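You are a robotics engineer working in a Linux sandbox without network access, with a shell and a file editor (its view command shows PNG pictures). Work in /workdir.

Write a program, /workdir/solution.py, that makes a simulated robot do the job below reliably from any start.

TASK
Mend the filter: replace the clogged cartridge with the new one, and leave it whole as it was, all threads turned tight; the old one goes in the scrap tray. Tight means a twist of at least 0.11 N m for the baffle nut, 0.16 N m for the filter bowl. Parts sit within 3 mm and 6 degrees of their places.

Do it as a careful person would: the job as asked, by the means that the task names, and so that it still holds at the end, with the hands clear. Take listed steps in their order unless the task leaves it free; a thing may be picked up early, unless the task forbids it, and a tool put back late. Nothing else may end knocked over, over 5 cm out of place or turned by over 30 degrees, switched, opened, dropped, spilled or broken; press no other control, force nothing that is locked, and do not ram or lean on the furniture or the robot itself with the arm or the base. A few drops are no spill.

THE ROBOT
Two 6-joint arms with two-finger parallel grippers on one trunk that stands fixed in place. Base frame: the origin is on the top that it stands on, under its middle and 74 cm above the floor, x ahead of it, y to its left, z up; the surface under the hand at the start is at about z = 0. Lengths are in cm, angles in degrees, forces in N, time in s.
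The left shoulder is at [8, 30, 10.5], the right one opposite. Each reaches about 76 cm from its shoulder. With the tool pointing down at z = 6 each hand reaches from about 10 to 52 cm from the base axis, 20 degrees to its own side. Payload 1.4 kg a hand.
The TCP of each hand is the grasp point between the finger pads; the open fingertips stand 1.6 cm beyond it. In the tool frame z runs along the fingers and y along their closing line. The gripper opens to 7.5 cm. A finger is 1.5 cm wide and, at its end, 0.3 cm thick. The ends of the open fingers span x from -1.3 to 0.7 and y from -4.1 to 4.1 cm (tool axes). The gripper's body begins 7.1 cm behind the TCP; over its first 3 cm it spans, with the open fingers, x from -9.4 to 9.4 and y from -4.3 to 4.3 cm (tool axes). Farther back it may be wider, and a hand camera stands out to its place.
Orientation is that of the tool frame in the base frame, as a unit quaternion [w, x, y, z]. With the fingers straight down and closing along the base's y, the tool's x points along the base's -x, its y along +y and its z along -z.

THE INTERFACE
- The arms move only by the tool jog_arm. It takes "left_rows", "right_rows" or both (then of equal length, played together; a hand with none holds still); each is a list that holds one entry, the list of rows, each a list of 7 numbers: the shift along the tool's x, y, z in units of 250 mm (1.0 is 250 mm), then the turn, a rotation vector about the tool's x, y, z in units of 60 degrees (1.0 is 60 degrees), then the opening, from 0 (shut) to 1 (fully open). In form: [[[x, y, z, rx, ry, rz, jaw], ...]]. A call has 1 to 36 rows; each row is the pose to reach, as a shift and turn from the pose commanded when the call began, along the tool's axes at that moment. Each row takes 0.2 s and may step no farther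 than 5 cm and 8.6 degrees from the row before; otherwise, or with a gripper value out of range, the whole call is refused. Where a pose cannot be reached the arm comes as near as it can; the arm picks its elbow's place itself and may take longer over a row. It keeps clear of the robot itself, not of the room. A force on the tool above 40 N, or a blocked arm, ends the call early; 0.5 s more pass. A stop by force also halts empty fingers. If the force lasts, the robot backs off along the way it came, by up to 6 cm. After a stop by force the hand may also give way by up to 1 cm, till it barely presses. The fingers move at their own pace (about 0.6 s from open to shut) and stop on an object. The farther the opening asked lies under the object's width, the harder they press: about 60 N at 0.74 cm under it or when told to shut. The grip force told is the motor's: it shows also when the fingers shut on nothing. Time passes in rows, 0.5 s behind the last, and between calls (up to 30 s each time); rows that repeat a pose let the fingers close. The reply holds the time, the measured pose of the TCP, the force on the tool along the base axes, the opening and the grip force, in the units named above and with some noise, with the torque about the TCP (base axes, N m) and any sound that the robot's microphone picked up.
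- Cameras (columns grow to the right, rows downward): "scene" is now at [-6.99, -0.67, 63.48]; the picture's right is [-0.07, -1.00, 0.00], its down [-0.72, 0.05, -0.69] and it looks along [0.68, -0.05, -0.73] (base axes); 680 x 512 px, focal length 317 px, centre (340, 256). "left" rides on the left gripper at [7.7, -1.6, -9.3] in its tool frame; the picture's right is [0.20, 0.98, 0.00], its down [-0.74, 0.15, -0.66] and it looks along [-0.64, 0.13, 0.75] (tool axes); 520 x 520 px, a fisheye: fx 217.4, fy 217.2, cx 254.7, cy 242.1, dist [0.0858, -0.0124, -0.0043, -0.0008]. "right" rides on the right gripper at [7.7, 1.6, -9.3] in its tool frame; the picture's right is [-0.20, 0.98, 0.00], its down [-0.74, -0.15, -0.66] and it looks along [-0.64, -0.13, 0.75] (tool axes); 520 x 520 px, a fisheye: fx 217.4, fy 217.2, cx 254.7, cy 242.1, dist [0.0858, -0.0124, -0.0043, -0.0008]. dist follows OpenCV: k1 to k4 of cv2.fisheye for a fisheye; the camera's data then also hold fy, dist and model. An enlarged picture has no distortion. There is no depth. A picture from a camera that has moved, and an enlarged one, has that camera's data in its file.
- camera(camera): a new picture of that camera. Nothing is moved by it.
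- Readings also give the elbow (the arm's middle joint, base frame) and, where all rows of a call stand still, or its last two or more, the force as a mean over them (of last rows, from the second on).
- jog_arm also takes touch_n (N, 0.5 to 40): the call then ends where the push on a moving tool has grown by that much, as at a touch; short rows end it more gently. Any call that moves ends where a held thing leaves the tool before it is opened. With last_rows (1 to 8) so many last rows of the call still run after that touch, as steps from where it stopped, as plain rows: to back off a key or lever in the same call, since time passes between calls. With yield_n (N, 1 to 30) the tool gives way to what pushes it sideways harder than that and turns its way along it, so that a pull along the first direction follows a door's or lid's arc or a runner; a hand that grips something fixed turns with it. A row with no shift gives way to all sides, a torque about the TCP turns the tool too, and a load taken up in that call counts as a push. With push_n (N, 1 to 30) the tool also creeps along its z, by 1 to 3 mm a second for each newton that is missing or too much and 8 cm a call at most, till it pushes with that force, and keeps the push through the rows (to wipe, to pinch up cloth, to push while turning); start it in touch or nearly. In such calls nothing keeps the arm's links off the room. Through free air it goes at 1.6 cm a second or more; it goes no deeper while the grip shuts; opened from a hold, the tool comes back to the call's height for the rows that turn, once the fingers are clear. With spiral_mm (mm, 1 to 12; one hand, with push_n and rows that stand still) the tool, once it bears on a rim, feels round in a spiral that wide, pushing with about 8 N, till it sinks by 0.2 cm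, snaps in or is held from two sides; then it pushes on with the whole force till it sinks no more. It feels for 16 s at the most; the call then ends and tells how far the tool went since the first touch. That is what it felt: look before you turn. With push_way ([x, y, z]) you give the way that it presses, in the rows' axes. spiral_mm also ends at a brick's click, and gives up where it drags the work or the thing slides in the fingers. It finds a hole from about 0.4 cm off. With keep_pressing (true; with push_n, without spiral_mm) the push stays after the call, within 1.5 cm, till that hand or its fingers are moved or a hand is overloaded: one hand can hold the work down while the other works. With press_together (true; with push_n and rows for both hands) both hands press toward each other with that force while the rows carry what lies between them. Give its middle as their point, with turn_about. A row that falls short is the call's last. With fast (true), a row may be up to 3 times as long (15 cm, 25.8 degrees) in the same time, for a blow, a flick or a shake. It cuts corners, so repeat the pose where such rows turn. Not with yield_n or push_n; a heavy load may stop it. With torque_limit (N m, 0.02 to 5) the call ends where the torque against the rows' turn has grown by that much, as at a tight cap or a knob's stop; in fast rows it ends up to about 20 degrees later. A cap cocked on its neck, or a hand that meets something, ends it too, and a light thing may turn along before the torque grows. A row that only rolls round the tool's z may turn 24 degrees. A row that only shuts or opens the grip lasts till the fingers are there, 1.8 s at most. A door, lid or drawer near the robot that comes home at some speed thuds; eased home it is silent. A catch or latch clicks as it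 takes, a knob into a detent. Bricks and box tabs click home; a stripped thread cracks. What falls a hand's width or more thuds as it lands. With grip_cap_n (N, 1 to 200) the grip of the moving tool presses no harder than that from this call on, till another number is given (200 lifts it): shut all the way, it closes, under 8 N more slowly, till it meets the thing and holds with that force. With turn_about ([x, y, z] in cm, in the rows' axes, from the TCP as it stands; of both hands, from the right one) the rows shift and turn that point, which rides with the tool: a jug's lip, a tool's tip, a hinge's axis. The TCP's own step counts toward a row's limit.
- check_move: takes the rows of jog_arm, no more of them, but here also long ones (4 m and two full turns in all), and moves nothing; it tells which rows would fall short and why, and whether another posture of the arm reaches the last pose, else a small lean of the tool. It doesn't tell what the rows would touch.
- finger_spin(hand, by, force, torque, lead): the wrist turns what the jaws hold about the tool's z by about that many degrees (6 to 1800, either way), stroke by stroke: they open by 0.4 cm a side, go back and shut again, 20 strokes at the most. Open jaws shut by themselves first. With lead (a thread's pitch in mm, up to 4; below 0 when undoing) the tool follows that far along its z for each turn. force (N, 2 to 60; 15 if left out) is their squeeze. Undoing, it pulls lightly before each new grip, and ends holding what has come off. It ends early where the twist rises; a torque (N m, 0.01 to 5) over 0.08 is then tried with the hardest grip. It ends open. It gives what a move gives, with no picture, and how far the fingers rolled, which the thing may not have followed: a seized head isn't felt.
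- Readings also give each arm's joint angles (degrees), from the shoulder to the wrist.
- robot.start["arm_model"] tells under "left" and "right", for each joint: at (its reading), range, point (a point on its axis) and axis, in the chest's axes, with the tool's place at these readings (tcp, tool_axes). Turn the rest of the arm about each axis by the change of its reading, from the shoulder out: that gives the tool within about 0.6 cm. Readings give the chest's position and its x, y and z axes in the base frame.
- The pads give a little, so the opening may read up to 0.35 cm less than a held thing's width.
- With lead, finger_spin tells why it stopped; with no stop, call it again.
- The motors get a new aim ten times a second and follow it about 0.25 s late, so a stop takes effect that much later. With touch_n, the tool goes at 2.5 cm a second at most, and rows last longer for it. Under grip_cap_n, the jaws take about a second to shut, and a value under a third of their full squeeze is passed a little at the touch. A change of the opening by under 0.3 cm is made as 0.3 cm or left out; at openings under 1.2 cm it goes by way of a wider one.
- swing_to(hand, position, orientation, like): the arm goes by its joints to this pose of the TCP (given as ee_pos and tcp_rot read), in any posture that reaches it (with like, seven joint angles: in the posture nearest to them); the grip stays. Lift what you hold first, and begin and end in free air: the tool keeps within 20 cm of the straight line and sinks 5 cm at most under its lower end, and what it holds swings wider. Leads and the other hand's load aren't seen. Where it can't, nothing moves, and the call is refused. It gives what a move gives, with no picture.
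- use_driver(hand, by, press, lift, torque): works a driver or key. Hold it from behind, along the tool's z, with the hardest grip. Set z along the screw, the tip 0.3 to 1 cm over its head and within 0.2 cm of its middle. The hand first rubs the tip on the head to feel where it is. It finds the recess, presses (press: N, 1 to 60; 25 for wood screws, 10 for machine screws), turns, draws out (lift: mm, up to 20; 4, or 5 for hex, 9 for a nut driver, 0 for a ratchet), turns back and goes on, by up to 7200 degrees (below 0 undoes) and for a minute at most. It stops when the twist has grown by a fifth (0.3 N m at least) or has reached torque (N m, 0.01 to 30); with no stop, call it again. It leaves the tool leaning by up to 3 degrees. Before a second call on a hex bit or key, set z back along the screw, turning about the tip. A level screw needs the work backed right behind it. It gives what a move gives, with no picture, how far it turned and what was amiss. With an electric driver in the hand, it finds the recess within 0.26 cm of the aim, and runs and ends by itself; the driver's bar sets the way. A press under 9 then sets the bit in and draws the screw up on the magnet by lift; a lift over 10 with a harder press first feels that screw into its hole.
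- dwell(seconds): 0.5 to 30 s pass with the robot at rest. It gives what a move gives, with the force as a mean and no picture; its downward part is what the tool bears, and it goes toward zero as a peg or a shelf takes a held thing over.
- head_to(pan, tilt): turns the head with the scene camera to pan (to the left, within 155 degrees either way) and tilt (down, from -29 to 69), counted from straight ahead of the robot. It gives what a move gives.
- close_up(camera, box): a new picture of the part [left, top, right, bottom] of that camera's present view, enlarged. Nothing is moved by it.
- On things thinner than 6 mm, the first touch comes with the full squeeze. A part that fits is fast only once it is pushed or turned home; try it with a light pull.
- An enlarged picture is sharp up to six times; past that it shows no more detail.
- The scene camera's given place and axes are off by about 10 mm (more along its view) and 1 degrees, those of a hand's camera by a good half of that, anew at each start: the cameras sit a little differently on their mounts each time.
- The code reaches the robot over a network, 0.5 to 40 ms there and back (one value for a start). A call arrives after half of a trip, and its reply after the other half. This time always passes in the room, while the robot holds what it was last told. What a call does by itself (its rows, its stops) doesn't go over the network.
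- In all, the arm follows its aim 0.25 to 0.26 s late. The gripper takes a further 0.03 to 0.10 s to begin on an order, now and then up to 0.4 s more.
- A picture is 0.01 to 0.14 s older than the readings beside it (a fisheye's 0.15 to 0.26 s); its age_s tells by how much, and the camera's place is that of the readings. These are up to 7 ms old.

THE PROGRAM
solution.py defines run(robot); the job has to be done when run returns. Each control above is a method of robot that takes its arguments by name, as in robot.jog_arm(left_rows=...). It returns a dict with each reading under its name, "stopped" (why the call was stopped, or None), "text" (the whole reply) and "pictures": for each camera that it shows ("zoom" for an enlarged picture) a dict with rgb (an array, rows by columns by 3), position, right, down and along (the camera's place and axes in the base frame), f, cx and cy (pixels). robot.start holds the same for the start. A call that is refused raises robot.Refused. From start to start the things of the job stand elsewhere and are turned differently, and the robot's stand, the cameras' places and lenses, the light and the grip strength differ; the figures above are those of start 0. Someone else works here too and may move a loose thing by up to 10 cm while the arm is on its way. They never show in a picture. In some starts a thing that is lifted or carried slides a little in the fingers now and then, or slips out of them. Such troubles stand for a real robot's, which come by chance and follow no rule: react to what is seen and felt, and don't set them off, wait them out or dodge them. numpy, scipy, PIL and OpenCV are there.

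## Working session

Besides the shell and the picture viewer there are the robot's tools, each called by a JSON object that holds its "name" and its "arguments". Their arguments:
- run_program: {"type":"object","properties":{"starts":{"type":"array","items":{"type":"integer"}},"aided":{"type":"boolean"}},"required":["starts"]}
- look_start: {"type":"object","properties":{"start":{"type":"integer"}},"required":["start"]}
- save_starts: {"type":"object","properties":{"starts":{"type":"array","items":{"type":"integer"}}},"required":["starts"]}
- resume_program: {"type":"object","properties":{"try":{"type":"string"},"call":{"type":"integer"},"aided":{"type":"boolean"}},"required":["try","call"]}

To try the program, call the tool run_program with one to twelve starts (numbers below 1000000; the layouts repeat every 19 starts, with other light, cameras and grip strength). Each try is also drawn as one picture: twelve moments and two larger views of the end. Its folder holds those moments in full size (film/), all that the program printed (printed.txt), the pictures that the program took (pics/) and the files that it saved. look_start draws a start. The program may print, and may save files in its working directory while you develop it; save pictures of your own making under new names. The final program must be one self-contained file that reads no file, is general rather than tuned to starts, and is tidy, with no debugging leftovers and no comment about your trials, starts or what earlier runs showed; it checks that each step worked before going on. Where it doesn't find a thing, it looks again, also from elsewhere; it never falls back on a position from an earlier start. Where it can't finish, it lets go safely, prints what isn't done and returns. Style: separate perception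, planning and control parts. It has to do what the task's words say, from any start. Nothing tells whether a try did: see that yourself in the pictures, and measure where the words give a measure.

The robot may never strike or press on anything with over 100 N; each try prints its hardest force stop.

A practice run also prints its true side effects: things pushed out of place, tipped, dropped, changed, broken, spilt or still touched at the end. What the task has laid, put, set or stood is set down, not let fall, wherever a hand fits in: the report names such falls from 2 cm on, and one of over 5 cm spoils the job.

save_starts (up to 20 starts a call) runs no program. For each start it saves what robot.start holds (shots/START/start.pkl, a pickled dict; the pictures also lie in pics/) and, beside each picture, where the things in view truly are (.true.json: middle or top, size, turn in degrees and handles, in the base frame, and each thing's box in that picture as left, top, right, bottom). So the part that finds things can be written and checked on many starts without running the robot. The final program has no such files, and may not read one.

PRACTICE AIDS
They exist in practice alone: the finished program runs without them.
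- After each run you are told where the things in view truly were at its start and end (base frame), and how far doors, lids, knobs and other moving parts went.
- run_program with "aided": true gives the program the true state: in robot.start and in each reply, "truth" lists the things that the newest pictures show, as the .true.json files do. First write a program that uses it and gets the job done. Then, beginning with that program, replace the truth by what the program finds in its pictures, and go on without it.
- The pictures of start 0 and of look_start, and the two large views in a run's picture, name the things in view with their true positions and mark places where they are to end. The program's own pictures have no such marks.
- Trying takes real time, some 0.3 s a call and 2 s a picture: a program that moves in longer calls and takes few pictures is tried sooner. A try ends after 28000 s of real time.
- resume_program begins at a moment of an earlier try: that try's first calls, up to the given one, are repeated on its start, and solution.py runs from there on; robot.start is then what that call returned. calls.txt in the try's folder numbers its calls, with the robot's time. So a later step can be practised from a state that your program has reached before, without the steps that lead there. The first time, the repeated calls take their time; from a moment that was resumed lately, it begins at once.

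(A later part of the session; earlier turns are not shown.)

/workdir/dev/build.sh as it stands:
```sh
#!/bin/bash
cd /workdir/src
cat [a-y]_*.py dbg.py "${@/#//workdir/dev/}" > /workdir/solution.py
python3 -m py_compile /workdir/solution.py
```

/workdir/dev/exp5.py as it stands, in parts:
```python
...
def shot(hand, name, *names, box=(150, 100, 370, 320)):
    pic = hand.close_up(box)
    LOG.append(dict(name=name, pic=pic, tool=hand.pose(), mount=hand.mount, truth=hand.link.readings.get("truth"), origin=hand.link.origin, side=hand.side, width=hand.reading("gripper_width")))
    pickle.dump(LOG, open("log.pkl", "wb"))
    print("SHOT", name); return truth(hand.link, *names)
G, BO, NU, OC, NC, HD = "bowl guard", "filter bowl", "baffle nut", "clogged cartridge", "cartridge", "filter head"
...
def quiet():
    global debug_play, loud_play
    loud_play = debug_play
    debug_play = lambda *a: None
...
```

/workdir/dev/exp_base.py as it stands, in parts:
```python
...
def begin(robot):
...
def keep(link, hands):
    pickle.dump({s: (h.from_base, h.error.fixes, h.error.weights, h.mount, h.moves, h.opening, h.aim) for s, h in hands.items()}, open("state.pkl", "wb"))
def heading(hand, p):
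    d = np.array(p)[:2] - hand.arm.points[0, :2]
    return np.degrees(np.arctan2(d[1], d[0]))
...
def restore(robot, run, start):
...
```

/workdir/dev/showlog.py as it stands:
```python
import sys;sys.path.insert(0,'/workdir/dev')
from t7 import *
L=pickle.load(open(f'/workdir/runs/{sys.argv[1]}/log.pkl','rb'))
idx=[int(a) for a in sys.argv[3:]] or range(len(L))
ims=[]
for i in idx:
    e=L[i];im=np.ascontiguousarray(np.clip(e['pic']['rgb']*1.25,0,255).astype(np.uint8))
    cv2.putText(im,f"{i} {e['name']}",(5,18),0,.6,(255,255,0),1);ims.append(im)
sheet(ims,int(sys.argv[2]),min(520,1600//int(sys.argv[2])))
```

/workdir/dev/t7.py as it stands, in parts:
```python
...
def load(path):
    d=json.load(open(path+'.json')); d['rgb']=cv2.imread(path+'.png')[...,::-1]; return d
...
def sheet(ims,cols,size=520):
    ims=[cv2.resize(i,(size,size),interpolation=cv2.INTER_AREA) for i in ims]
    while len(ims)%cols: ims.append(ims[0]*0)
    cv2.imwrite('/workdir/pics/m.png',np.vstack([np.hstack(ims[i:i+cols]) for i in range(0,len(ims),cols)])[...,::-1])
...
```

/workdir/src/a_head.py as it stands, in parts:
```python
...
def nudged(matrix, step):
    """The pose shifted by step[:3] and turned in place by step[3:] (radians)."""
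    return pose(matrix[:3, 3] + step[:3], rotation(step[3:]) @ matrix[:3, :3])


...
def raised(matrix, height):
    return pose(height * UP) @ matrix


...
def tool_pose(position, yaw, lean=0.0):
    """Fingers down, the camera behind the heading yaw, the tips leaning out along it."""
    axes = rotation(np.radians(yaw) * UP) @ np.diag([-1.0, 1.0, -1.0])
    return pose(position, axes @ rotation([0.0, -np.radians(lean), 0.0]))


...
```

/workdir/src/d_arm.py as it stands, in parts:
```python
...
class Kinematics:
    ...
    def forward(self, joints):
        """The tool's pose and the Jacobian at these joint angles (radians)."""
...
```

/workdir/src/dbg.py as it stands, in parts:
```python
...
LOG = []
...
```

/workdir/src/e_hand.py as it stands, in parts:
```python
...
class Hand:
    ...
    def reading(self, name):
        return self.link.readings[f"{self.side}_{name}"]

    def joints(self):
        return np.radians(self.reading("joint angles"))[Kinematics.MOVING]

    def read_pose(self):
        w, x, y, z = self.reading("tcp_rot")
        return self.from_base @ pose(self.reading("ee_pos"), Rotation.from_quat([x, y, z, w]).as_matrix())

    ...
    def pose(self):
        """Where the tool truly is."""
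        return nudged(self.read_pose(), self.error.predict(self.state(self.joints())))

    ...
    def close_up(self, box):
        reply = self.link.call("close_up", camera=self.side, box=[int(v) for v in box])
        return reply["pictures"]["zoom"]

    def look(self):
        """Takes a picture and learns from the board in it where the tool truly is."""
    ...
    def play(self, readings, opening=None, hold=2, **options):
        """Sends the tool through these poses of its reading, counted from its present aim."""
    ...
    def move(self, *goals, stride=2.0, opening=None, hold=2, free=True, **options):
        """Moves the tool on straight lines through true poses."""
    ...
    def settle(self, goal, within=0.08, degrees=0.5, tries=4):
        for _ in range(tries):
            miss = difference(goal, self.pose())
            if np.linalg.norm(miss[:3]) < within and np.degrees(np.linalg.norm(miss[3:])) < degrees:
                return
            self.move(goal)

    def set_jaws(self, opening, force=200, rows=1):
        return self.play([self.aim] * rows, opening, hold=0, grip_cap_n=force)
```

{"name": "resume_program", "arguments": {"try": "021_start5", "call": 531, "aided": true}}

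```text
start 5: the program ran to its end; ended at 1108 s after 89 calls; force stops 0; side effects: none; picture: runs/022_start5/film.png
truly, at the start (base frame, cm): cartridge middle [30.3, 26.2, 2.5], turned 45.0 degrees; baffle nut middle [34.0, 14.0, 9.0], turned -90.0 degrees; filter bowl middle [34.0, 14.0, 9.0], turned -90.0 degrees; bowl guard middle [34.0, 14.0, 7.9], turned -90.0 degrees; clogged cartridge middle [34.0, 14.0, 6.6], turned -90.0 degrees; scrap tray top [38.5, -3.5, 1.2], turned -90.0 degrees; yellow cloth middle [26.6, -33.0, 1.7], its own corners [[36.7, -30.4, 0.8], [34.6, -38.5, 0.1], [21.4, -36.5, 0.1], [21.7, -22.9, 0.1]], 29% lying open; filter head middle [34.0, 14.0, 5.2], turned -90.0 degrees; filter service board middle [34.0, 14.0, 1.0], turned -90.0 degrees; filter leaflet middle [58.2, 7.7, 13.3], turned -93.0 degrees; scrap tray middle [38.5, -3.5, 2.2], turned -90.0 degrees; grey t-shirt middle [30.7, 61.7, 4.4], its own corners (two of the hem, then the upper outer ends) [[31.6, 52.3, 0.4], [28.8, 62.7, 0.2], [43.6, 53.6, 1.2], [24.8, 54.8, 0.1]], the middle of its top edge [34.0, 72.7, 0.4], 12% lying open
truly, at the end (base frame, cm): cartridge middle [34.0, 14.1, 6.6], turned 29.0 degrees; baffle nut middle [34.0, 14.1, 9.0], turned -70.0 degrees; filter bowl middle [34.0, 14.1, 9.0], turned -23.0 degrees; bowl guard middle [34.0, 14.1, 8.0], turned -82.0 degrees; clogged cartridge middle [38.8, -3.5, 2.9], turned -101.0 degrees; scrap tray top [38.5, -3.5, 1.2], turned -90.0 degrees; filter head middle [34.0, 14.1, 5.2], turned -90.0 degrees; filter service board middle [34.0, 14.0, 1.0], turned -90.0 degrees; scrap tray middle [38.5, -3.5, 2.2], turned -90.0 degrees; filter leaflet middle [58.2, 7.7, 13.3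], turned -93.0 degrees; yellow cloth middle [26.6, -33.0, 1.7], its own corners [[36.7, -30.4, 0.8], [34.6, -38.5, 0.1], [21.4, -36.5, 0.1], [21.7, -22.9, 0.1]], 29% lying open
UE baffle nut [0. 0. 9.] y -71.0 t 0 [8.3, 9.8]
   TRUE filter bowl [0. 0. 9.] y -23.0 t 0 [4.3, 13.7]
   TRUE bowl guard [ 0.1  0.  10.2] y -87.0 t 4 [7.0, 13.3]
  l t1097 4 [0.51 -0.44 9.79 y-30 l23 s-0] lag [1.50 -0.97 0.70|-2.4 -4.0 -0.1] F -0 1 7.6 Tz 0.06 w 5.04 58 j4 47 
SHOT press
   TRUE baffle nut [0.1 0.  9.1] y -71.0 t 0 [8.3, 9.8]
   TRUE filter bowl [0.1 0.  9. ] y -23.0 t 0 [4.3, 13.7]
   TRUE bowl guard [ 0.1 -0.1 10.1] y -87.0 t 4 [6.9, 13.2]
  l t1099 4 [0.38 -0.30 9.24 y-30 l23 s-0] lag [1.66 -0.98 0.43|-2.5 -4.2 0.2] F 1 -1 3.0 Tz 0.06 w 5.04 57 j4 47 
SHOT press
   TRUE baffle nut [0. 0. 9.] y -71.0 t 0 [8.3, 9.8]
   TRUE filter bowl [0. 0. 9.] y -24.0 t 0 [4.3, 13.7]
   TRUE bowl guard [0.  0.  9.5] y -87.0 t 3 [6.4, 12.6]
  l t1100 4 [0.31 -0.28 9.16 y-30 l23 s-0] lag [1.85 -1.10 0.57|-2.7 -4.8 0.2] F 4 -2 5.0 Tz 0.08 w 5.04 58 j4 47 
SHOT press
   TRUE baffle nut [0. 0. 9.] y -71.0 t 0 [8.3, 9.8]
   TRUE filter bowl [0. 0. 9.] y -24.0 t 0 [4.3, 13.7]
   TRUE bowl guard [0.  0.  9.4] y -87.0 t 3 [6.3, 12.5]
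  l t1101 4 [0.32 -0.23 8.93 y-30 l22 s-0] lag [2.13 -1.21 0.59|-3.2 -5.4 0.3] F 2 -1 6.4 Tz 0.08 w 5.04 58 j4 46 
SHOT press
   TRUE baffle nut [0. 0. 9.] y -71.0 t 0 [8.3, 9.8]
   TRUE filter bowl [0. 0. 9.] y -24.0 t 0 [4.3, 13.7]
   TRUE bowl guard [0.  0.  9.2] y -87.0 t 3 [6.1, 12.4]
  l t1103 4 [0.27 -0.24 8.66 y-30 l22 s-0] lag [2.37 -1.37 0.57|-3.4 -5.8 0.2] F 4 -2 6.7 Tz 0.06 w 5.04 58 j4 46 
SHOT press
   TRUE baffle nut [0. 0. 9.] y -71.0 t 0 [8.3, 9.8]
   TRUE filter bowl [0. 0. 9.] y -24.0 t 0 [4.3, 13.7]
   TRUE bowl guard [0. 0. 9.] y -87.0 t 3 [5.9, 12.1]
  l t1104 4 [0.25 -0.28 8.44 y-30 l22 s-0] lag [2.63 -1.55 0.60|-3.5 -6.4 0.1] F 2 -1 6.4 Tz 0.06 w 5.04 58 j4 46 
SHOT press
   TRUE baffle nut [0. 0. 9.] y -71.0 t 0 [8.3, 9.8]
   TRUE filter bowl [0. 0. 9.] y -24.0 t 0 [4.3, 13.7]
   TRUE bowl guard [0.  0.  8.8] y -87.0 t 3 [5.7, 11.9]
  l t1105 4 [0.40 -0.41 9.97 y-30 l23 s-0] lag [0.41 -0.40 0.06|-0.6 -0.9 -0.2] F -0 0 -2.1 Tz 0.02 w 5.04 58 j4 48 
  l t1106 1 [0.15 -0.22 9.94 y-30 l22 s-0] lag [0.16 -0.21 0.04|-0.1 -0.2 -0.2] F -0 0 -0.6 Tz 0.0 w 7.5 0 j4 49 
  l t1108 6 [-0.23 0.16 17.77 y-30 l22 s0] lag [-0.24 0.16 -0.13|0.1 -0.3 -0.1] F -2 1 -1.6 Tz -0.01 w 7.5 0 j4 67 
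SHOT end
   TRUE baffle nut [0.  0.1 9. ] y -70.0 t 0 [8.3, 9.8]
   TRUE filter bowl [0.  0.1 9. ] y -23.0 t 0 [4.3, 13.7]
   TRUE bowl guard [0.  0.1 8. ] y -82.0 t 0 [5.1, 10.9]
   TRUE filter head [0.  0.1 5.2] y -90.0 t 0 [0.8, 9.5]
```

```bash
cd /workdir && cat runs/022_start5/printed.txt | cut -c1-230 | head -90; python3 dev/showlog.py 022_start5 4 3 4 5 6 7 8 14 16
```

```text
  l t946 23 [-0.11 -0.03 9.13 y-90 l15 s-0] lag [-0.11 -0.02 -0.07|0.2 0.0 0.2] F -2 1 0.3 Tz 0.07 w 4.28 22 j4 64 
  l t960 23 [-0.04 0.08 9.14 y-90 l15 s-0] lag [-0.04 0.08 0.00|-0.2 0.1 0.2] F -3 1 0.4 Tz 0.06 w 4.26 22 j4 64 
  l t974 23 [-0.04 -0.02 9.15 y-90 l15 s-0] lag [-0.04 -0.02 0.08|-0.2 0.3 0.3] F -4 1 0.1 Tz 0.05 w 4.26 22 j4 65 
  l t988 23 [-0.07 0.11 9.15 y-90 l15 s-0] lag [-0.07 0.11 0.15|0.2 0.0 0.2] F -0 -0 1.9 Tz 0.02 w 4.26 22 j4 65 
  l t1002 23 [-0.07 0.00 8.88 y-90 l15 s-0] lag [-0.07 0.01 -0.05|0.3 0.1 0.4] F -2 1 0.6 Tz 0.06 w 4.23 22 j4 64 
  l t1016 23 [-0.10 -0.02 8.84 y-90 l15 s-0] lag [-0.10 -0.01 -0.02|0.1 0.3 0.3] F -3 2 0.4 Tz 0.05 w 4.21 22 j4 64 
  l t1030 23 [-0.08 -0.00 8.78 y-89 l15 s-0] lag [-0.08 -0.00 -0.02|-0.3 0.1 0.5] F -3 1 -0.2 Tz 0.05 w 4.21 23 j4 63 
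  l t1045 23 [-0.00 0.02 8.76 y-90 l15 s-0] lag [-0.01 0.02 0.03|-0.1 0.3 -0.1] F -4 1 0.0 Tz 0.05 w 4.19 22 j4 64 
  l t1056 23 [0.13 -0.06 8.72 y-22 l15 s-0] lag [0.15 0.22 0.05|2.8 -1.2 68.1] F 3 -0 0.9 Tz -0.1 w 4.21 23 j4 55 stopped in row 10 (left hand): the torque grew by the amount asked; the commanded pose is now the measured one
SHOT bowl turned
   TRUE baffle nut [0. 0. 9.] y -70.0 t 0 [8.3, 9.8]
   TRUE filter bowl [0. 0. 9.] y -8.0 t 0 [4.3, 13.7]
  l t1058 4 [0.04 -0.07 8.73 y-26 l15 s-0] lag [0.04 -0.07 0.06|-0.3 -0.2 1.2] F -0 -1 1.1 Tz 0.12 w 4.21 23 j4 55 
  l t1059 4 [0.01 -0.09 8.72 y-30 l15 s-0] lag [0.02 -0.08 0.05|-0.2 -0.1 2.0] F 1 -1 0.8 Tz 0.28 w 4.21 22 j4 55 
  l t1060 4 [0.02 -0.13 8.70 y-35 l15 s-0] lag [0.03 -0.12 0.03|-0.2 -0.1 2.3] F -0 -1 1.8 Tz 0.3 w 4.21 23 j4 55 
  l t1062 4 [0.01 -0.12 8.71 y-38 l15 s-0] lag [0.02 -0.11 0.03|-0.2 -0.1 3.5] F -0 -1 0.0 Tz 0.48 w 4.21 22 j4 55 
SHOT bowl tight
   TRUE baffle nut [0. 0. 9.] y -71.0 t 0 [8.3, 9.8]
   TRUE filter bowl [0. 0. 9.] y -24.0 t 0 [4.3, 13.7]
   TRUE filter head [0.  0.  5.2] y -91.0 t 0 [0.8, 9.5]
  l t1063 1 [0.04 0.03 8.71 y-41 l15 s0] lag [0.04 0.04 0.04|0.5 -0.3 1.1] F -2 1 -0.7 Tz 0.05 w 7.5 0 j4 55 
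  l t1064 7 [0.08 0.10 17.81 y-41 l15 s0] lag [0.04 0.06 0.10|-0.1 -0.2 -0.6] F -2 1 -1.5 Tz -0.01 w 7.5 0 j4 76 
SHOT bowl left
   TRUE baffle nut [0. 0. 9.] y -71.0 t 0 [8.3, 9.8]
   TRUE filter bowl [0. 0. 9.] y -24.0 t 0 [4.3, 13.7]
   TRUE filter head [0.  0.  5.2] y -91.0 t 0 [0.8, 9.5]
  l t1068 13 [-4.92 20.35 16.43 y-0 l21 s-0] lag [-0.03 -0.05 -0.26|-0.2 0.6 -0.2] F 1 0 0.9 Tz 0.0 w 7.5 0 j4 67 
fix surprise [0.04 -0.13 0.20|0.0 0.5 0.2] sd [0.04 0.04 0.08]
  l t1069 5 [-5.02 20.45 10.72 y-0 l22 s0] lag [-0.12 0.04 0.02|-0.0 0.1 -0.1] F 2 0 0.5 Tz -0.04 w 7.5 0 j4 54 
SHOT guard above
   TRUE bowl guard [-4.9 20.4  3.7] y -60.0 t 0 [0.8, 6.6]
  l t1071 5 [-4.76 20.37 5.86 y-0 l22 s0] lag [0.14 -0.03 0.16|0.0 0.1 -0.3] F -0 1 0.9 Tz -0.03 w 7.5 0 j4 42 
  l t1072 3 [-4.92 20.40 5.66 y0 l22 s0] lag [-0.03 0.00 -0.04|0.1 -0.3 0.1] F 2 0 0.9 Tz -0.01 w 7.5 0 j4 41 
  l t1074 1 [-4.91 20.41 5.63 y0 l22 s-0] lag [-0.02 0.00 -0.07|-0.2 -0.2 0.3] F 0 -0 0.4 Tz -0.01 w 5.11 27 j4 41 
SHOT guard held
   TRUE bowl guard [-4.9 20.4  3.7] y -60.0 t 0 [0.8, 6.6]
  l t1079 21 [0.01 0.03 19.70 y-30 l22 s0] lag [0.00 0.03 0.00|0.1 0.0 0.1] F -2 1 -2.1 Tz -0.03 w 5.11 27 j4 72 
fix surprise [0.02 0.03 0.04|0.1 0.1 0.2] sd [0.05 0.06 0.02]
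  l t1080 3 [0.01 -0.01 19.39 y-30 l22 s-0] lag [0.01 0.00 -0.01|-0.1 0.0 0.3] F 3 -2 1.5 Tz -0.04 w 5.11 27 j4 71 
SHOT guard over
   TRUE filter bowl [0. 0. 9.] y -24.0 t 0 [4.3, 13.7]
   TRUE bowl guard [ 0.3 -0.1 17.4] y -90.0 t 1 [14.5, 20.4]
  l t1083 12 [1.12 -0.49 12.76 y-30 l26 s1] lag [1.16 -0.49 1.29|-1.5 -3.9 -0.0] F -5 3 26.3 Tz 0.0 w 5.13 27 j4 50 
  l t1084 3 [1.19 -0.62 12.35 y-30 l26 s0] lag [1.23 -0.62 1.18|-1.8 -4.0 -0.0] F -4 2 22.7 Tz -0.03 w 5.11 26 j4 49 
  l t1086 3 [1.15 -0.63 12.33 y-30 l26 s0] lag [1.18 -0.63 1.16|-2.0 -3.9 0.0] F -3 2 21.0 Tz 0.02 w 5.08 29 j4 49 
  l t1087 3 [1.13 -0.63 12.32 y-30 l26 s0] lag [1.16 -0.64 1.15|-2.0 -3.9 0.0] F -3 2 20.5 Tz 0.04 w 5.08 28 j4 49 
  l t1088 3 [1.05 -0.61 12.28 y-30 l26 s0] lag [1.08 -0.62 1.12|-2.1 -3.7 -0.1] F -3 2 19.8 Tz 0.0 w 5.06 29 j4 49 
SHOT guard low
   TRUE filter bowl [0.3 0.  9.1] y -23.0 t 2 [4.3, 13.9]
   TRUE bowl guard [ 0.8 -0.3 12.7] y -89.0 t 13 [9.1, 16.4]
   TRUE filter head [0.2 0.  5.2] y -90.0 t 2 [0.8, 9.7]
  l t1089 3 [0.65 -0.44 11.13 y-30 l25 s-0] lag [0.67 -0.44 0.38|-1.4 -2.1 0.1] F -0 0 5.3 Tz 0.07 w 5.04 26 j4 49 
  l t1090 3 [0.61 -0.45 10.61 y-30 l24 s-0] lag [0.62 -0.45 0.18|-1.1 -1.5 -0.0] F -1 0 1.8 Tz 0.02 w 5.04 26 j4 48 
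  l t1091 3 [0.60 -0.43 10.47 y-30 l24 s-0] lag [0.61 -0.43 0.24|-1.1 -1.5 -0.0] F -0 0 4.7 Tz 0.02 w 5.04 26 j4 48 
  l t1092 3 [0.63 -0.39 10.25 y-30 l24 s-0] lag [0.65 -0.39 0.22|-1.0 -1.5 0.1] F 0 -0 4.9 Tz 0.06 w 5.04 26 j4 48 
SHOT guard down
   TRUE baffle nut [0. 0. 9.] y -70.0 t 0 [8.3, 9.8]
   TRUE filter bowl [0. 0. 9.] y -23.0 t 0 [4.3, 13.7]
   TRUE bowl guard [ 0.1 -0.1 10.5] y -88.0 t 4 [7.3, 13.6]
   TRUE filter head [0.  0.  5.2] y -90.0 t 0 [0.8, 9.5]
  l t1093 1 [0.67 -0.35 10.22 y-30 l24 s-0] lag [0.68 -0.35 0.19|-1.1 -1.5 -0.0] F -2 -0 4.3 Tz 0.08 w 5.04 58 j4 48 
  l t1094 4 [0.57 -0.43 10.08 y-30 l24 s-0] lag [0.92 -0.61 0.43|-1.5 -2.4 0.0] F -1 0 5.0 Tz 0.04 w 5.04 58 j4 47 
SHOT press
   TRUE baffle nut [0.1 0.  9. ] y -71.0 t 0 [8.3, 9.8]
   TRUE filter bowl [0.1 0.  9. ] y -23.0 t 0 [4.3, 13.7]
   TRUE bowl guard [ 0.1 -0.1 10.3] y -87.0 t 4 [7.2, 13.5]
  l t1096 4 [0.57 -0.36 9.87 y-30 l24 s-0] lag [1.23 -0.71 0.50|-2.0 -3.3 0.1] F 1 -0 7.6 Tz 0.06 w 5.04 58 j4 47 
SHOT press
   TRUE baffle nut [0. 0. 9.] y -71.0 t 0 [8.3, 9.8]
   TRUE filter bowl [0. 0. 9.] y -23.0 t 0 [4.3, 13.7]
   TRUE bowl guard [ 0.1  0.  10.2] y -87.0 t 4 [7.0, 13.3]
  l t1097 4 [0.51 -0.44 9.79 y-30 l23 s-0] lag [1.50 -0.97 0.70|-2.4 -4.0 -0.1] F -0 1 7.6 Tz 0.06 w 5.04 58 j4 47 
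SHOT press
   TRUE baffle nut [0.1 0.  9.1] y -71.0 t 0 [8.3, 9.8]
   TRUE filter bowl [0.1 0.  9. ] y -23.0 t 0 [4.3, 13.7]
   TRUE bowl guard [ 0.1 -0.1 10.1] y -87.0 t 4 [6.9, 13.2]
  l t1099 4 [0.38 -0.30 9.24 y-30 l23 s-0] lag [1.66 -0.98 0.43|-2.5 -4.2 0.2] F 1 -1 3.0 Tz 0.06 w 5.04 57 j4 47 
SHOT press
   TRUE baffle nut [0. 0. 9.] y -71.0 t 0 [8.3, 9.8]
   TRUE filter bowl [0. 0. 9.] y -24.0 t 0 [4.3, 13.7]
   TRUE bowl guard [0.  0.  9.5] y -87.0 t 3 [6.4, 12.6]
  l t1100 4 [0.31 -0.28 9.16 y-30 l23 s-0] lag [1.85 -1.10 0.57|-2.7 -4.8 0.2] F 4 -2 5.0 Tz 0.08 w 5.04 58 j4 47 
SHOT press
   TRUE baffle nut [0. 0. 9.] y -71.0 t 0 [8.3, 9.8]
   TRUE filter bowl [0. 0. 9.] y -24.0 t 0 [4.3, 13.7]
   TRUE bowl guard [0.  0.  9.4] y -87.0 t 3 [6.3, 12.5]
  l t1101 4 [0.32 -0.23 8.93 y-30 l22 s-0] lag [2.13 -1.21 0.59|-3.2 -5.4 0.3] F 2 -1 6.4 Tz 0.08 w 5.04 58 j4 46 
SHOT press
   TRUE baffle nut [0. 0. 9.] y -71.0 t 0 [8.3, 9.8]
   TRUE filter bowl [0. 0. 9.] y -24.0 t 0 [4.3, 13.7]
```

View /workdir/pics/m.png

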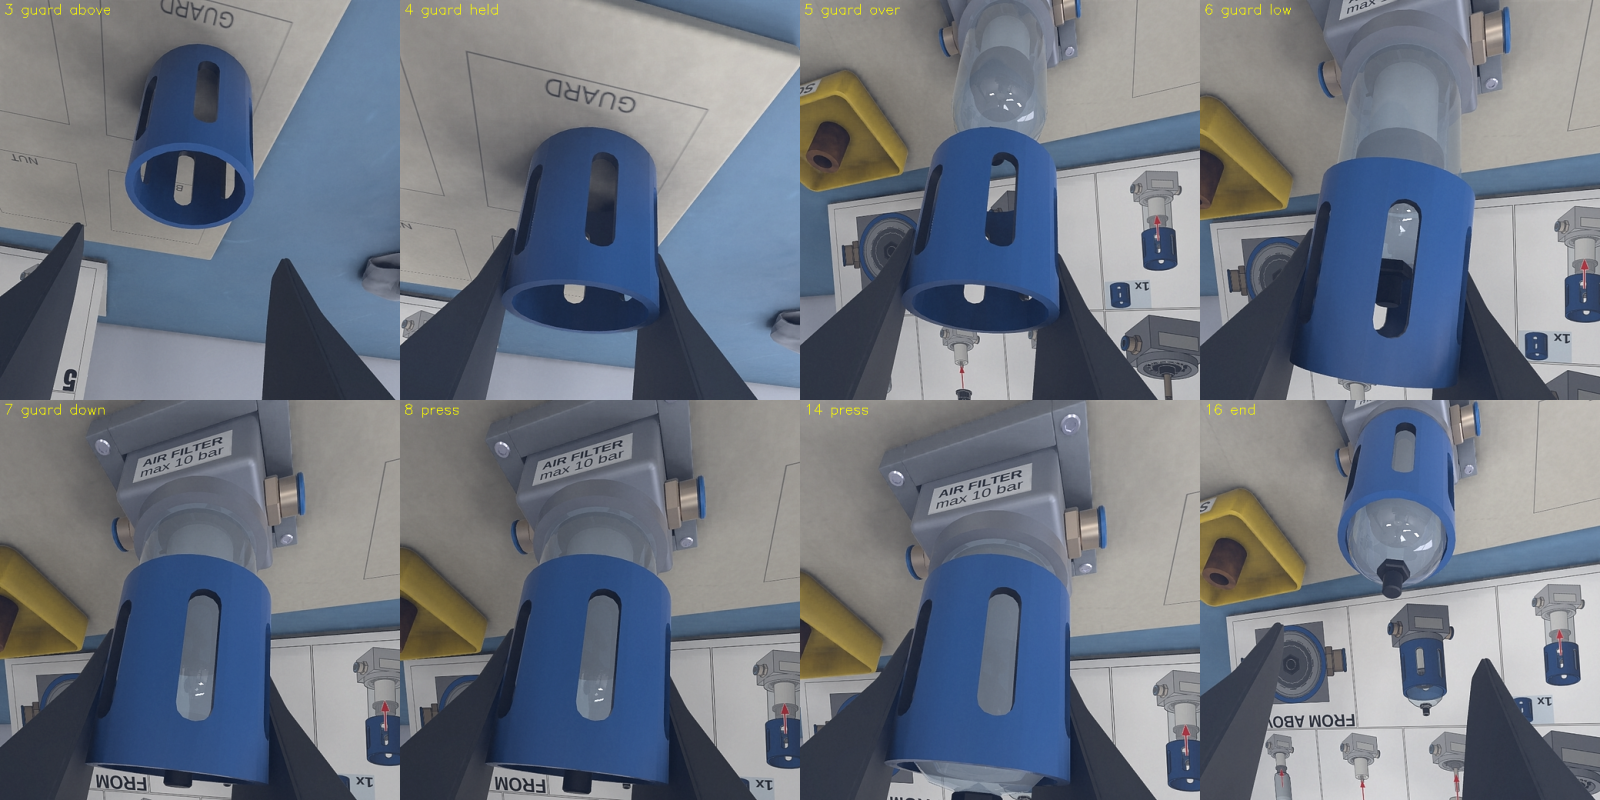

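```bash
cd /workdir && tail -1 runs/022_start5/calls.txt; cat > dev/exp6.py <<'E'
K = np.array([300, 300, 300, 18, 13, 13.])
def loaded(hand, goal, force):
    q = hand.joints(); T, J = hand.arm.forward(q)
    dq = (J[:3].T @ force / 100) / K
    return nudged(goal, J @ dq)

def run(robot):
    link, hands = restore(robot, "022_start5", 5)
    A, B = hands["left"], hands["right"]
    p = tool_pose([0, 0, 9.9], -30, 12)
    A.move(raised(p, 4)); A.look(); A.move(p); A.settle(p); A.set_jaws(0, 200); shot(A, "held", G, BO, NU, HD)
    ref = A.read_pose(); f = 0
    for k in range(16):
        f = f + 2.5
        r = A.play([loaded(A, ref, np.array([0, 0, -f]))]); shot(A, "press %.0f" % f, G, NU)
        if "heard" in r["text"]: break
    A.play([ref]); A.set_jaws(7.5); A.move(raised(p, 8)); shot(A, "end", G, BO, NU, HD)
    keep(link, hands)
E
dev/build.sh exp_base.py exp5.py exp6.py
```

```text
620 1108.1 s close_up
```

{"name": "resume_program", "arguments": {"try": "022_start5", "call": 620, "aided": true}}

```text
start 5: the program ran to its end; ended at 1125 s after 22 calls; force stops 0; side effects: none; picture: runs/023_start5/film.png
truly, at the start (base frame, cm): cartridge middle [30.3, 26.2, 2.5], turned 45.0 degrees; baffle nut middle [34.0, 14.0, 9.0], turned -90.0 degrees; filter bowl middle [34.0, 14.0, 9.0], turned -90.0 degrees; bowl guard middle [34.0, 14.0, 7.9], turned -90.0 degrees; clogged cartridge middle [34.0, 14.0, 6.6], turned -90.0 degrees; scrap tray top [38.5, -3.5, 1.2], turned -90.0 degrees; yellow cloth middle [26.6, -33.0, 1.7], its own corners [[36.7, -30.4, 0.8], [34.6, -38.5, 0.1], [21.4, -36.5, 0.1], [21.7, -22.9, 0.1]], 29% lying open; filter head middle [34.0, 14.0, 5.2], turned -90.0 degrees; filter service board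 middle [34.0, 14.0, 1.0], turned -90.0 degrees; filter leaflet middle [58.2, 7.7, 13.3], turned -93.0 degrees; scrap tray middle [38.5, -3.5, 2.2], turned -90.0 degrees; grey t-shirt middle [30.7, 61.7, 4.4], its own corners (two of the hem, then the upper outer ends) [[31.6, 52.3, 0.4], [28.8, 62.7, 0.2], [43.6, 53.6, 1.2], [24.8, 54.8, 0.1]], the middle of its top edge [34.0, 72.7, 0.4], 12% lying open
truly, at the end (base frame, cm): cartridge middle [34.0, 14.1, 6.6], turned 29.0 degrees; baffle nut middle [34.0, 14.1, 9.0], turned -70.0 degrees; filter bowl middle [34.0, 14.1, 9.0], turned -23.0 degrees; bowl guard middle [34.0, 14.1, 7.9], turned -81.0 degrees; clogged cartridge middle [38.8, -3.5, 2.9], turned -101.0 degrees; scrap tray top [38.5, -3.5, 1.2], turned -90.0 degrees; filter head middle [34.0, 14.1, 5.2], turned -90.0 degrees; filter service board middle [34.0, 14.0, 1.0], turned -90.0 degrees; scrap tray middle [38.5, -3.5, 2.2], turned -90.0 degrees; filter leaflet middle [58.2, 7.7, 13.3], turned -93.0 degrees; yellow cloth middle [26.6, -33.0, 1.7], its own corners [[36.7, -30.4, 0.8], [34.6, -38.5, 0.1], [21.4, -36.5, 0.1], [21.7, -22.9, 0.1]], 29% lying open
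.01 0.06 9.88 y-30 l12 s-0] lag [0.01 0.05 -0.02|-0.2 -0.2 0.1] F -0 0 -0.2 Tz 0.0 w 7.5 0 j4 61 
  l t1114 1 [-0.02 0.02 9.89 y-30 l12 s-0] lag [-0.02 0.01 -0.01|-0.3 -0.1 0.1] F 1 -1 0.9 Tz 0.02 w 5.04 58 j4 61 
SHOT held
   TRUE baffle nut [0.  0.1 9. ] y -70.0 t 0 [8.3, 9.8]
   TRUE filter bowl [0.  0.1 9. ] y -23.0 t 0 [4.3, 13.7]
   TRUE bowl guard [0.  0.1 8. ] y -81.0 t 0 [5.1, 10.9]
   TRUE filter head [0.  0.1 5.2] y -90.0 t 0 [0.8, 9.5]
  l t1115 3 [-0.03 0.04 9.85 y-30 l12 s-0] lag [0.03 -0.01 0.09|-0.1 -0.2 0.0] F 3 -1 6.4 Tz -0.02 w 5.04 58 j4 61 
SHOT press 2
   TRUE baffle nut [0.  0.1 9. ] y -70.0 t 0 [8.3, 9.8]
   TRUE bowl guard [0.  0.1 8. ] y -81.0 t 0 [5.1, 10.9]
  l t1116 3 [-0.04 0.02 9.82 y-30 l12 s-0] lag [0.07 -0.05 0.19|-0.3 -0.5 0.0] F -0 -0 7.3 Tz 0.0 w 5.04 58 j4 61 
SHOT press 5
   TRUE baffle nut [0.  0.1 9. ] y -70.0 t 0 [8.3, 9.8]
   TRUE bowl guard [0.  0.1 8. ] y -81.0 t 0 [5.1, 10.9]
  l t1117 3 [-0.00 0.07 9.80 y-30 l12 s-0] lag [0.15 -0.03 0.30|-0.4 -0.8 0.1] F 1 -1 11.0 Tz 0.0 w 5.04 58 j4 61 
SHOT press 8
   TRUE baffle nut [0.  0.1 9. ] y -70.0 t 0 [8.3, 9.8]
   TRUE bowl guard [0.  0.1 8. ] y -81.0 t 0 [5.1, 10.9]
  l t1118 3 [-0.01 0.06 9.77 y-30 l12 s-0] lag [0.19 -0.06 0.40|-0.5 -1.0 0.1] F 0 -1 13.8 Tz 0.01 w 5.04 58 j4 61 
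SHOT press 10
   TRUE baffle nut [0.  0.1 9. ] y -70.0 t 0 [8.3, 9.8]
   TRUE bowl guard [0.  0.1 8. ] y -81.0 t 0 [5.1, 10.9]
  l t1119 3 [-0.03 0.01 9.73 y-30 l12 s-0] lag [0.22 -0.13 0.49|-0.4 -1.1 0.0] F -1 1 13.6 Tz -0.02 w 5.04 58 j4 61 
SHOT press 12
   TRUE baffle nut [0.  0.1 9. ] y -70.0 t 0 [8.3, 9.8]
   TRUE bowl guard [0.  0.1 8. ] y -81.0 t 0 [5.1, 10.9]
  l t1121 3 [-0.01 0.05 9.63 y-30 l12 s-0] lag [0.26 -0.11 0.52|-0.5 -1.1 0.1] F -2 -0 16.2 Tz 0.02 w 5.04 58 j4 61 heard: snap
SHOT press 15
   TRUE baffle nut [0.  0.1 9. ] y -70.0 t 0 [8.3, 9.8]
   TRUE bowl guard [0.  0.1 7.9] y -81.0 t 0 [5.0, 10.8]
  l t1122 3 [0.03 0.09 9.76 y-30 l12 s-0] lag [0.04 0.05 -0.13|-0.3 -0.0 0.1] F 1 -1 2.8 Tz 0.03 w 5.04 58 j4 61 
  l t1123 1 [0.01 0.08 9.77 y-30 l12 s-0] lag [0.02 0.04 -0.12|-0.3 -0.0 0.1] F 0 -1 0.6 Tz -0.02 w 7.5 0 j4 61 
  l t1125 7 [-0.01 -0.04 17.75 y-30 l12 s0] lag [-0.01 -0.04 -0.15|0.2 -0.0 -0.1] F -2 2 -1.2 Tz -0.01 w 7.5 0 j4 80 
SHOT end
   TRUE baffle nut [0.  0.1 9. ] y -70.0 t 0 [8.3, 9.8]
   TRUE filter bowl [0.  0.1 9. ] y -23.0 t 0 [4.3, 13.7]
   TRUE bowl guard [0.  0.1 7.9] y -81.0 t 0 [5.0, 10.8]
   TRUE filter head [0.  0.1 5.2] y -90.0 t 0 [0.8, 9.5]
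```

```bash
cd /workdir && python3 - <<'E'
import pickle,glob
for r in ('014','015','016','017','018','019'):
    L=pickle.load(open(f'runs/{r}_start5/log.pkl','rb'))
    print(r,[(i,e['name']) for i,e in enumerate(L)])
E
cat > dev/pick.py <<'E'
import sys;sys.path.insert(0,'/workdir/dev')
from t7 import *
import glob
ims=[];C={}
for a in sys.argv[2:]:
    r,i=a.split(':')
    if r not in C: C[r]=pickle.load(open(glob.glob(f'/workdir/runs/{r}_*/log.pkl')[0],'rb'))
    e=C[r][int(i)];im=np.ascontiguousarray(np.clip(e['pic']['rgb']*1.25,0,255).astype(np.uint8))
    cv2.putText(im,f"{a} {e['name']}",(5,18),0,.6,(255,0,0),2);ims.append(im)
sheet(ims,int(sys.argv[1]),min(520,1600//int(sys.argv[1])))
E
```

```text
014 [(0, 'relaxed'), (1, 'released'), (2, 'guard open'), (3, 'guard held'), (4, 'guard up'), (5, 'guard up'), (6, 'guard up'), (7, 'guard up'), (8, 'guard over'), (9, 'guard down'), (10, 'guard parked'), (11, 'bowl above'), (12, 'bowl turned'), (13, 'bowl turned'), (14, 'bowl turned'), (15, 'bowl turned'), (16, 'bowl turned'), (17, 'bowl turned'), (18, 'bowl turned'), (19, 'bowl turned'), (20, 'bowl turned')]
015 [(0, 'bowl turned'), (1, 'bowl turned'), (2, 'bowl turned'), (3, 'bowl turned'), (4, 'bowl turned'), (5, 'bowl turned'), (6, 'bowl turned'), (7, 'bowl turned'), (8, 'bowl turned'), (9, 'bowl turned'), (10, 'bowl turned'), (11, 'bowl turned'), (12, 'bowl up'), (13, 'bowl up'), (14, 'bowl over'), (15, 'bowl down'), (16, 'bowl parked'), (17, 'nut above'), (18, 'nut open'), (19, 'nut held'), (20, 'nut turned')]
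016 [(0, 'bowl turned'), (1, 'bowl up'), (2, 'bowl up'), (3, 'bowl over'), (4, 'bowl down'), (5, 'bowl parked'), (6, 'nut above'), (7, 'nut open'), (8, 'nut held'), (9, 'nut turned')]
017 [(0, 'nut turned'), (1, 'nut turned'), (2, 'nut turned'), (3, 'nut turned'), (4, 'nut turned'), (5, 'nut turned'), (6, 'nut turned'), (7, 'nut turned'), (8, 'nut turned'), (9, 'nut turned'), (10, 'nut turned'), (11, 'nut turned'), (12, 'nut turned'), (13, 'nut turned'), (14, 'nut turned'), (15, 'nut up'), (16, 'nut over'), (17, 'nut down'), (18, 'nut parked'), (19, 'old above')]
018 [(0, 'old held'), (1, 'old up'), (2, 'old up'), (3, 'old over'), (4, 'old down'), (5, 'old in tray'), (6, 'stud'), (7, 'new above'), (8, 'new open'), (9, 'new held'), (10, 'new over'), (11, 'new low'), (12, 'new down'), (13, 'new seated'), (14, 'nut above'), (15, 'nut held'), (16, 'nut over'), (17, 'nut down'), (18, 'nut turned'), (19, 'nut turned'), (20, 'nut turned'), (21, 'nut turned')]
019 [(0, 'nut turned'), (1, 'nut tight'), (2, 'nut done'), (3, 'bowl above'), (4, 'bowl held'), (5, 'bowl over'), (6, 'bowl low'), (7, 'bowl down'), (8, 'bowl turned'), (9, 'bowl turned'), (10, 'bowl tight')]
```

```bash
cd /workdir && python3 dev/pick.py 4 014:11 016:1 016:2 016:5 016:6 016:8 017:15 017:18 017:19 018:0 018:5 018:6 018:7 018:9 018:10 018:13
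```

```text
(no output)
```

View /workdir/pics/m.png

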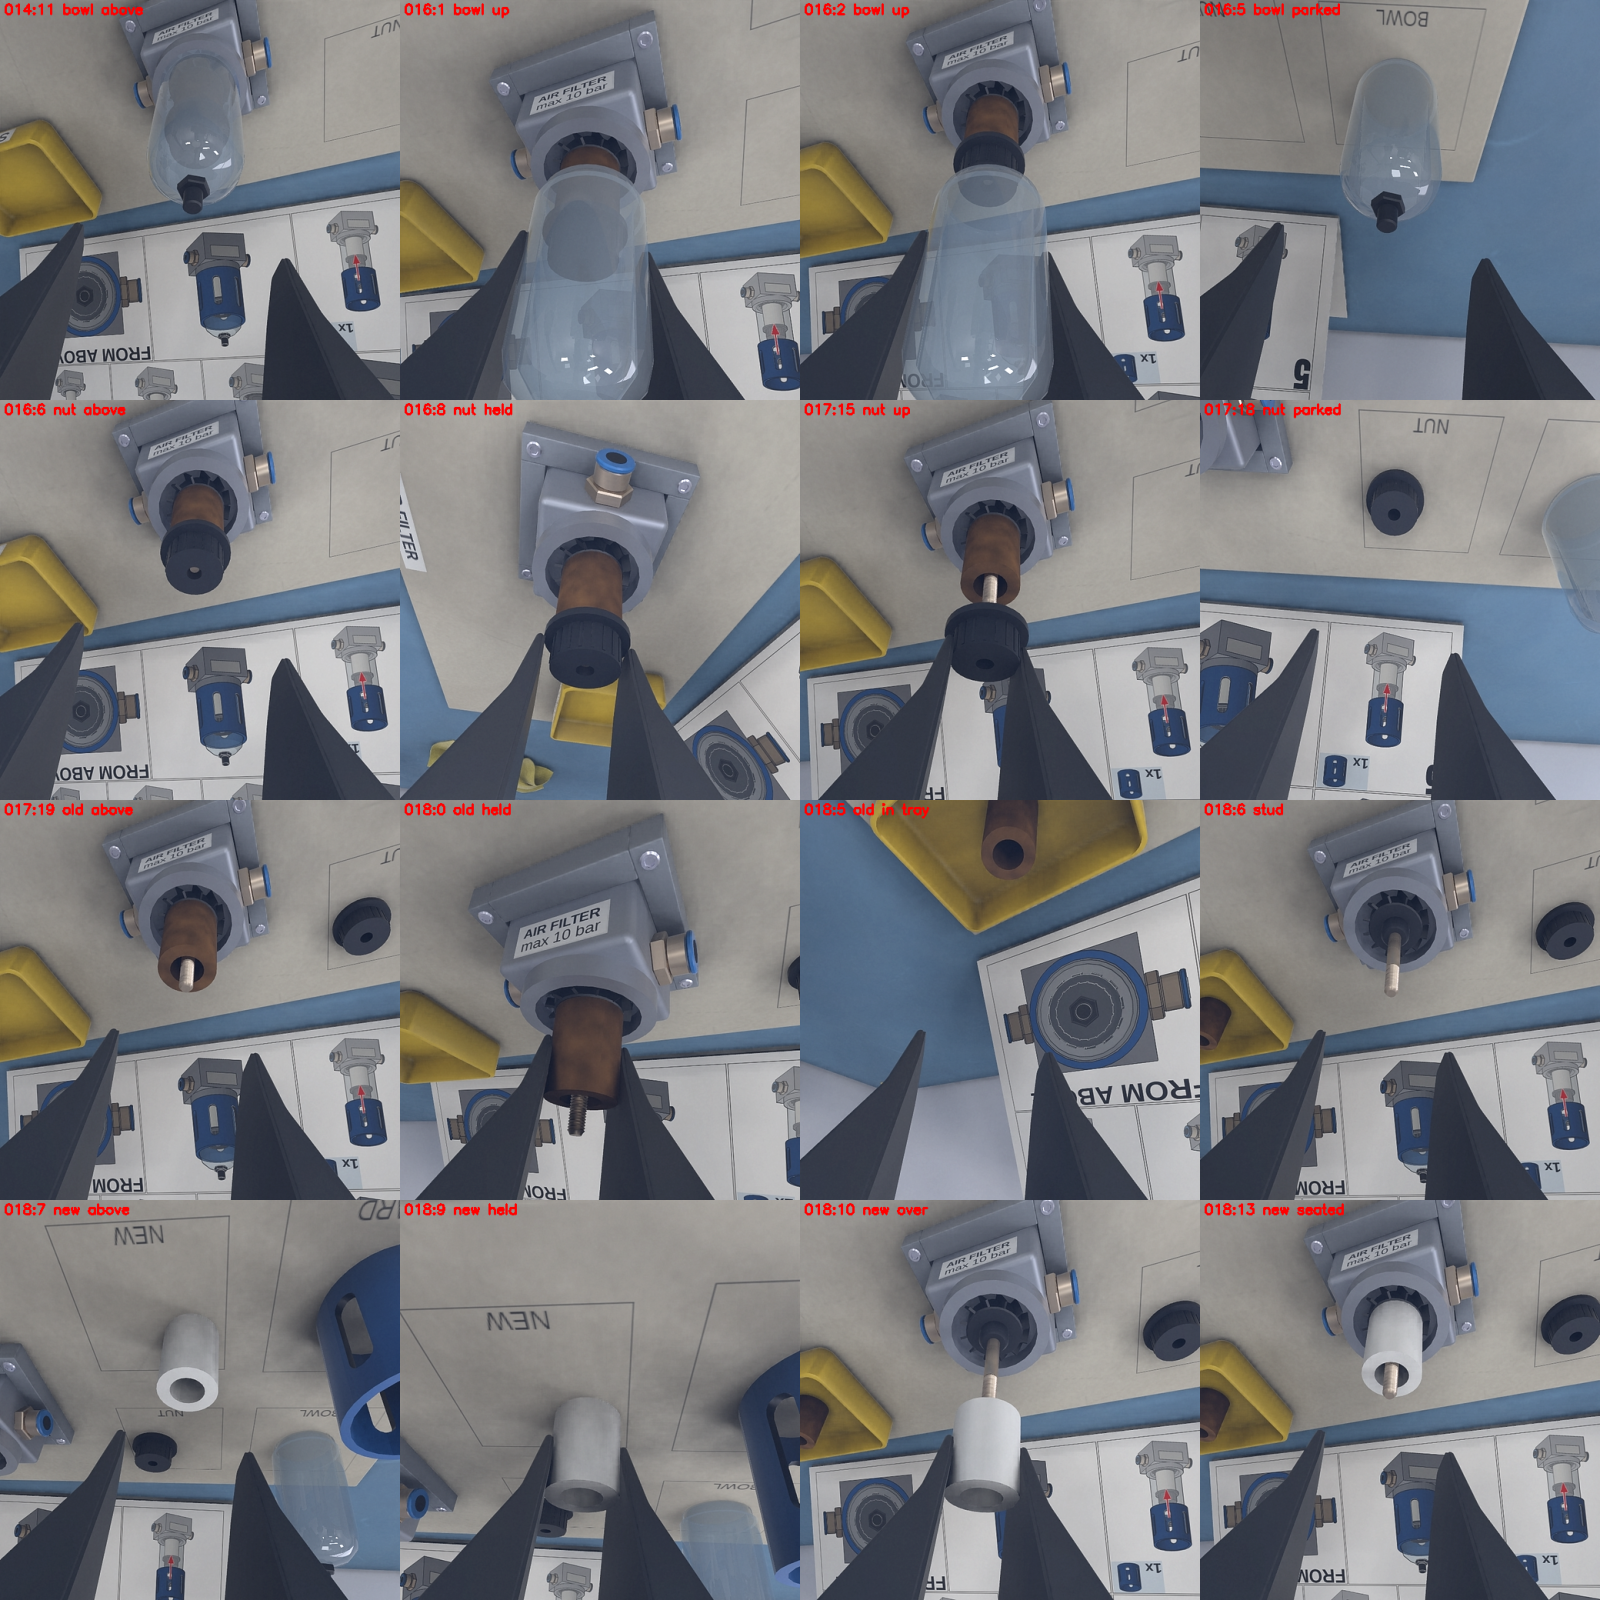

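```bash
cd /workdir && cat > dev/exp6.py <<'E'
def rec(hand, name, pic, cam):
    LOG.append(dict(name=name, pic=pic, tool=hand.pose(), mount=hand.mount, cam=cam, truth=hand.link.readings.get("truth"), origin=hand.link.origin, side=hand.side, width=hand.reading("gripper_width")))
def run(robot):
    global debug
    debug = lambda *a: None
    quiet()
    link, hands = begin(robot)
    for h in hands.values():
        v = h.look(); rec(h, "survey", link.readings["pictures"][h.side], v.pose)
    T = {}
    for e in LOG:
        for t in e["truth"]: T[t["name"]] = t
    c = np.array(T["cartridge"]["centre"]) - link.origin
    A = hands["left" if c[1] + link.origin[1] > 0 else "right"]
    A.move(tool_pose([A.pose()[0, 3], A.pose()[1, 3], 19], 0, 25), tool_pose([c[0], c[1], 19], heading(A, c), 25))
    v = A.look(); rec(A, "high", link.readings["pictures"][A.side], v.pose)
    rec(A, "high zoom", A.close_up([150, 40, 370, 260]), v.pose)
    A.move(tool_pose([0, 0, 18], heading(A, [0, 0]), 25))
    v = A.look(); rec(A, "filter", link.readings["pictures"][A.side], v.pose)
    rec(A, "filter zoom", A.close_up([150, 100, 370, 320]), v.pose)
    pickle.dump(LOG, open("log.pkl", "wb"))
E
dev/build.sh exp_base.py exp5.py exp6.py
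```

```text
(no output)
```

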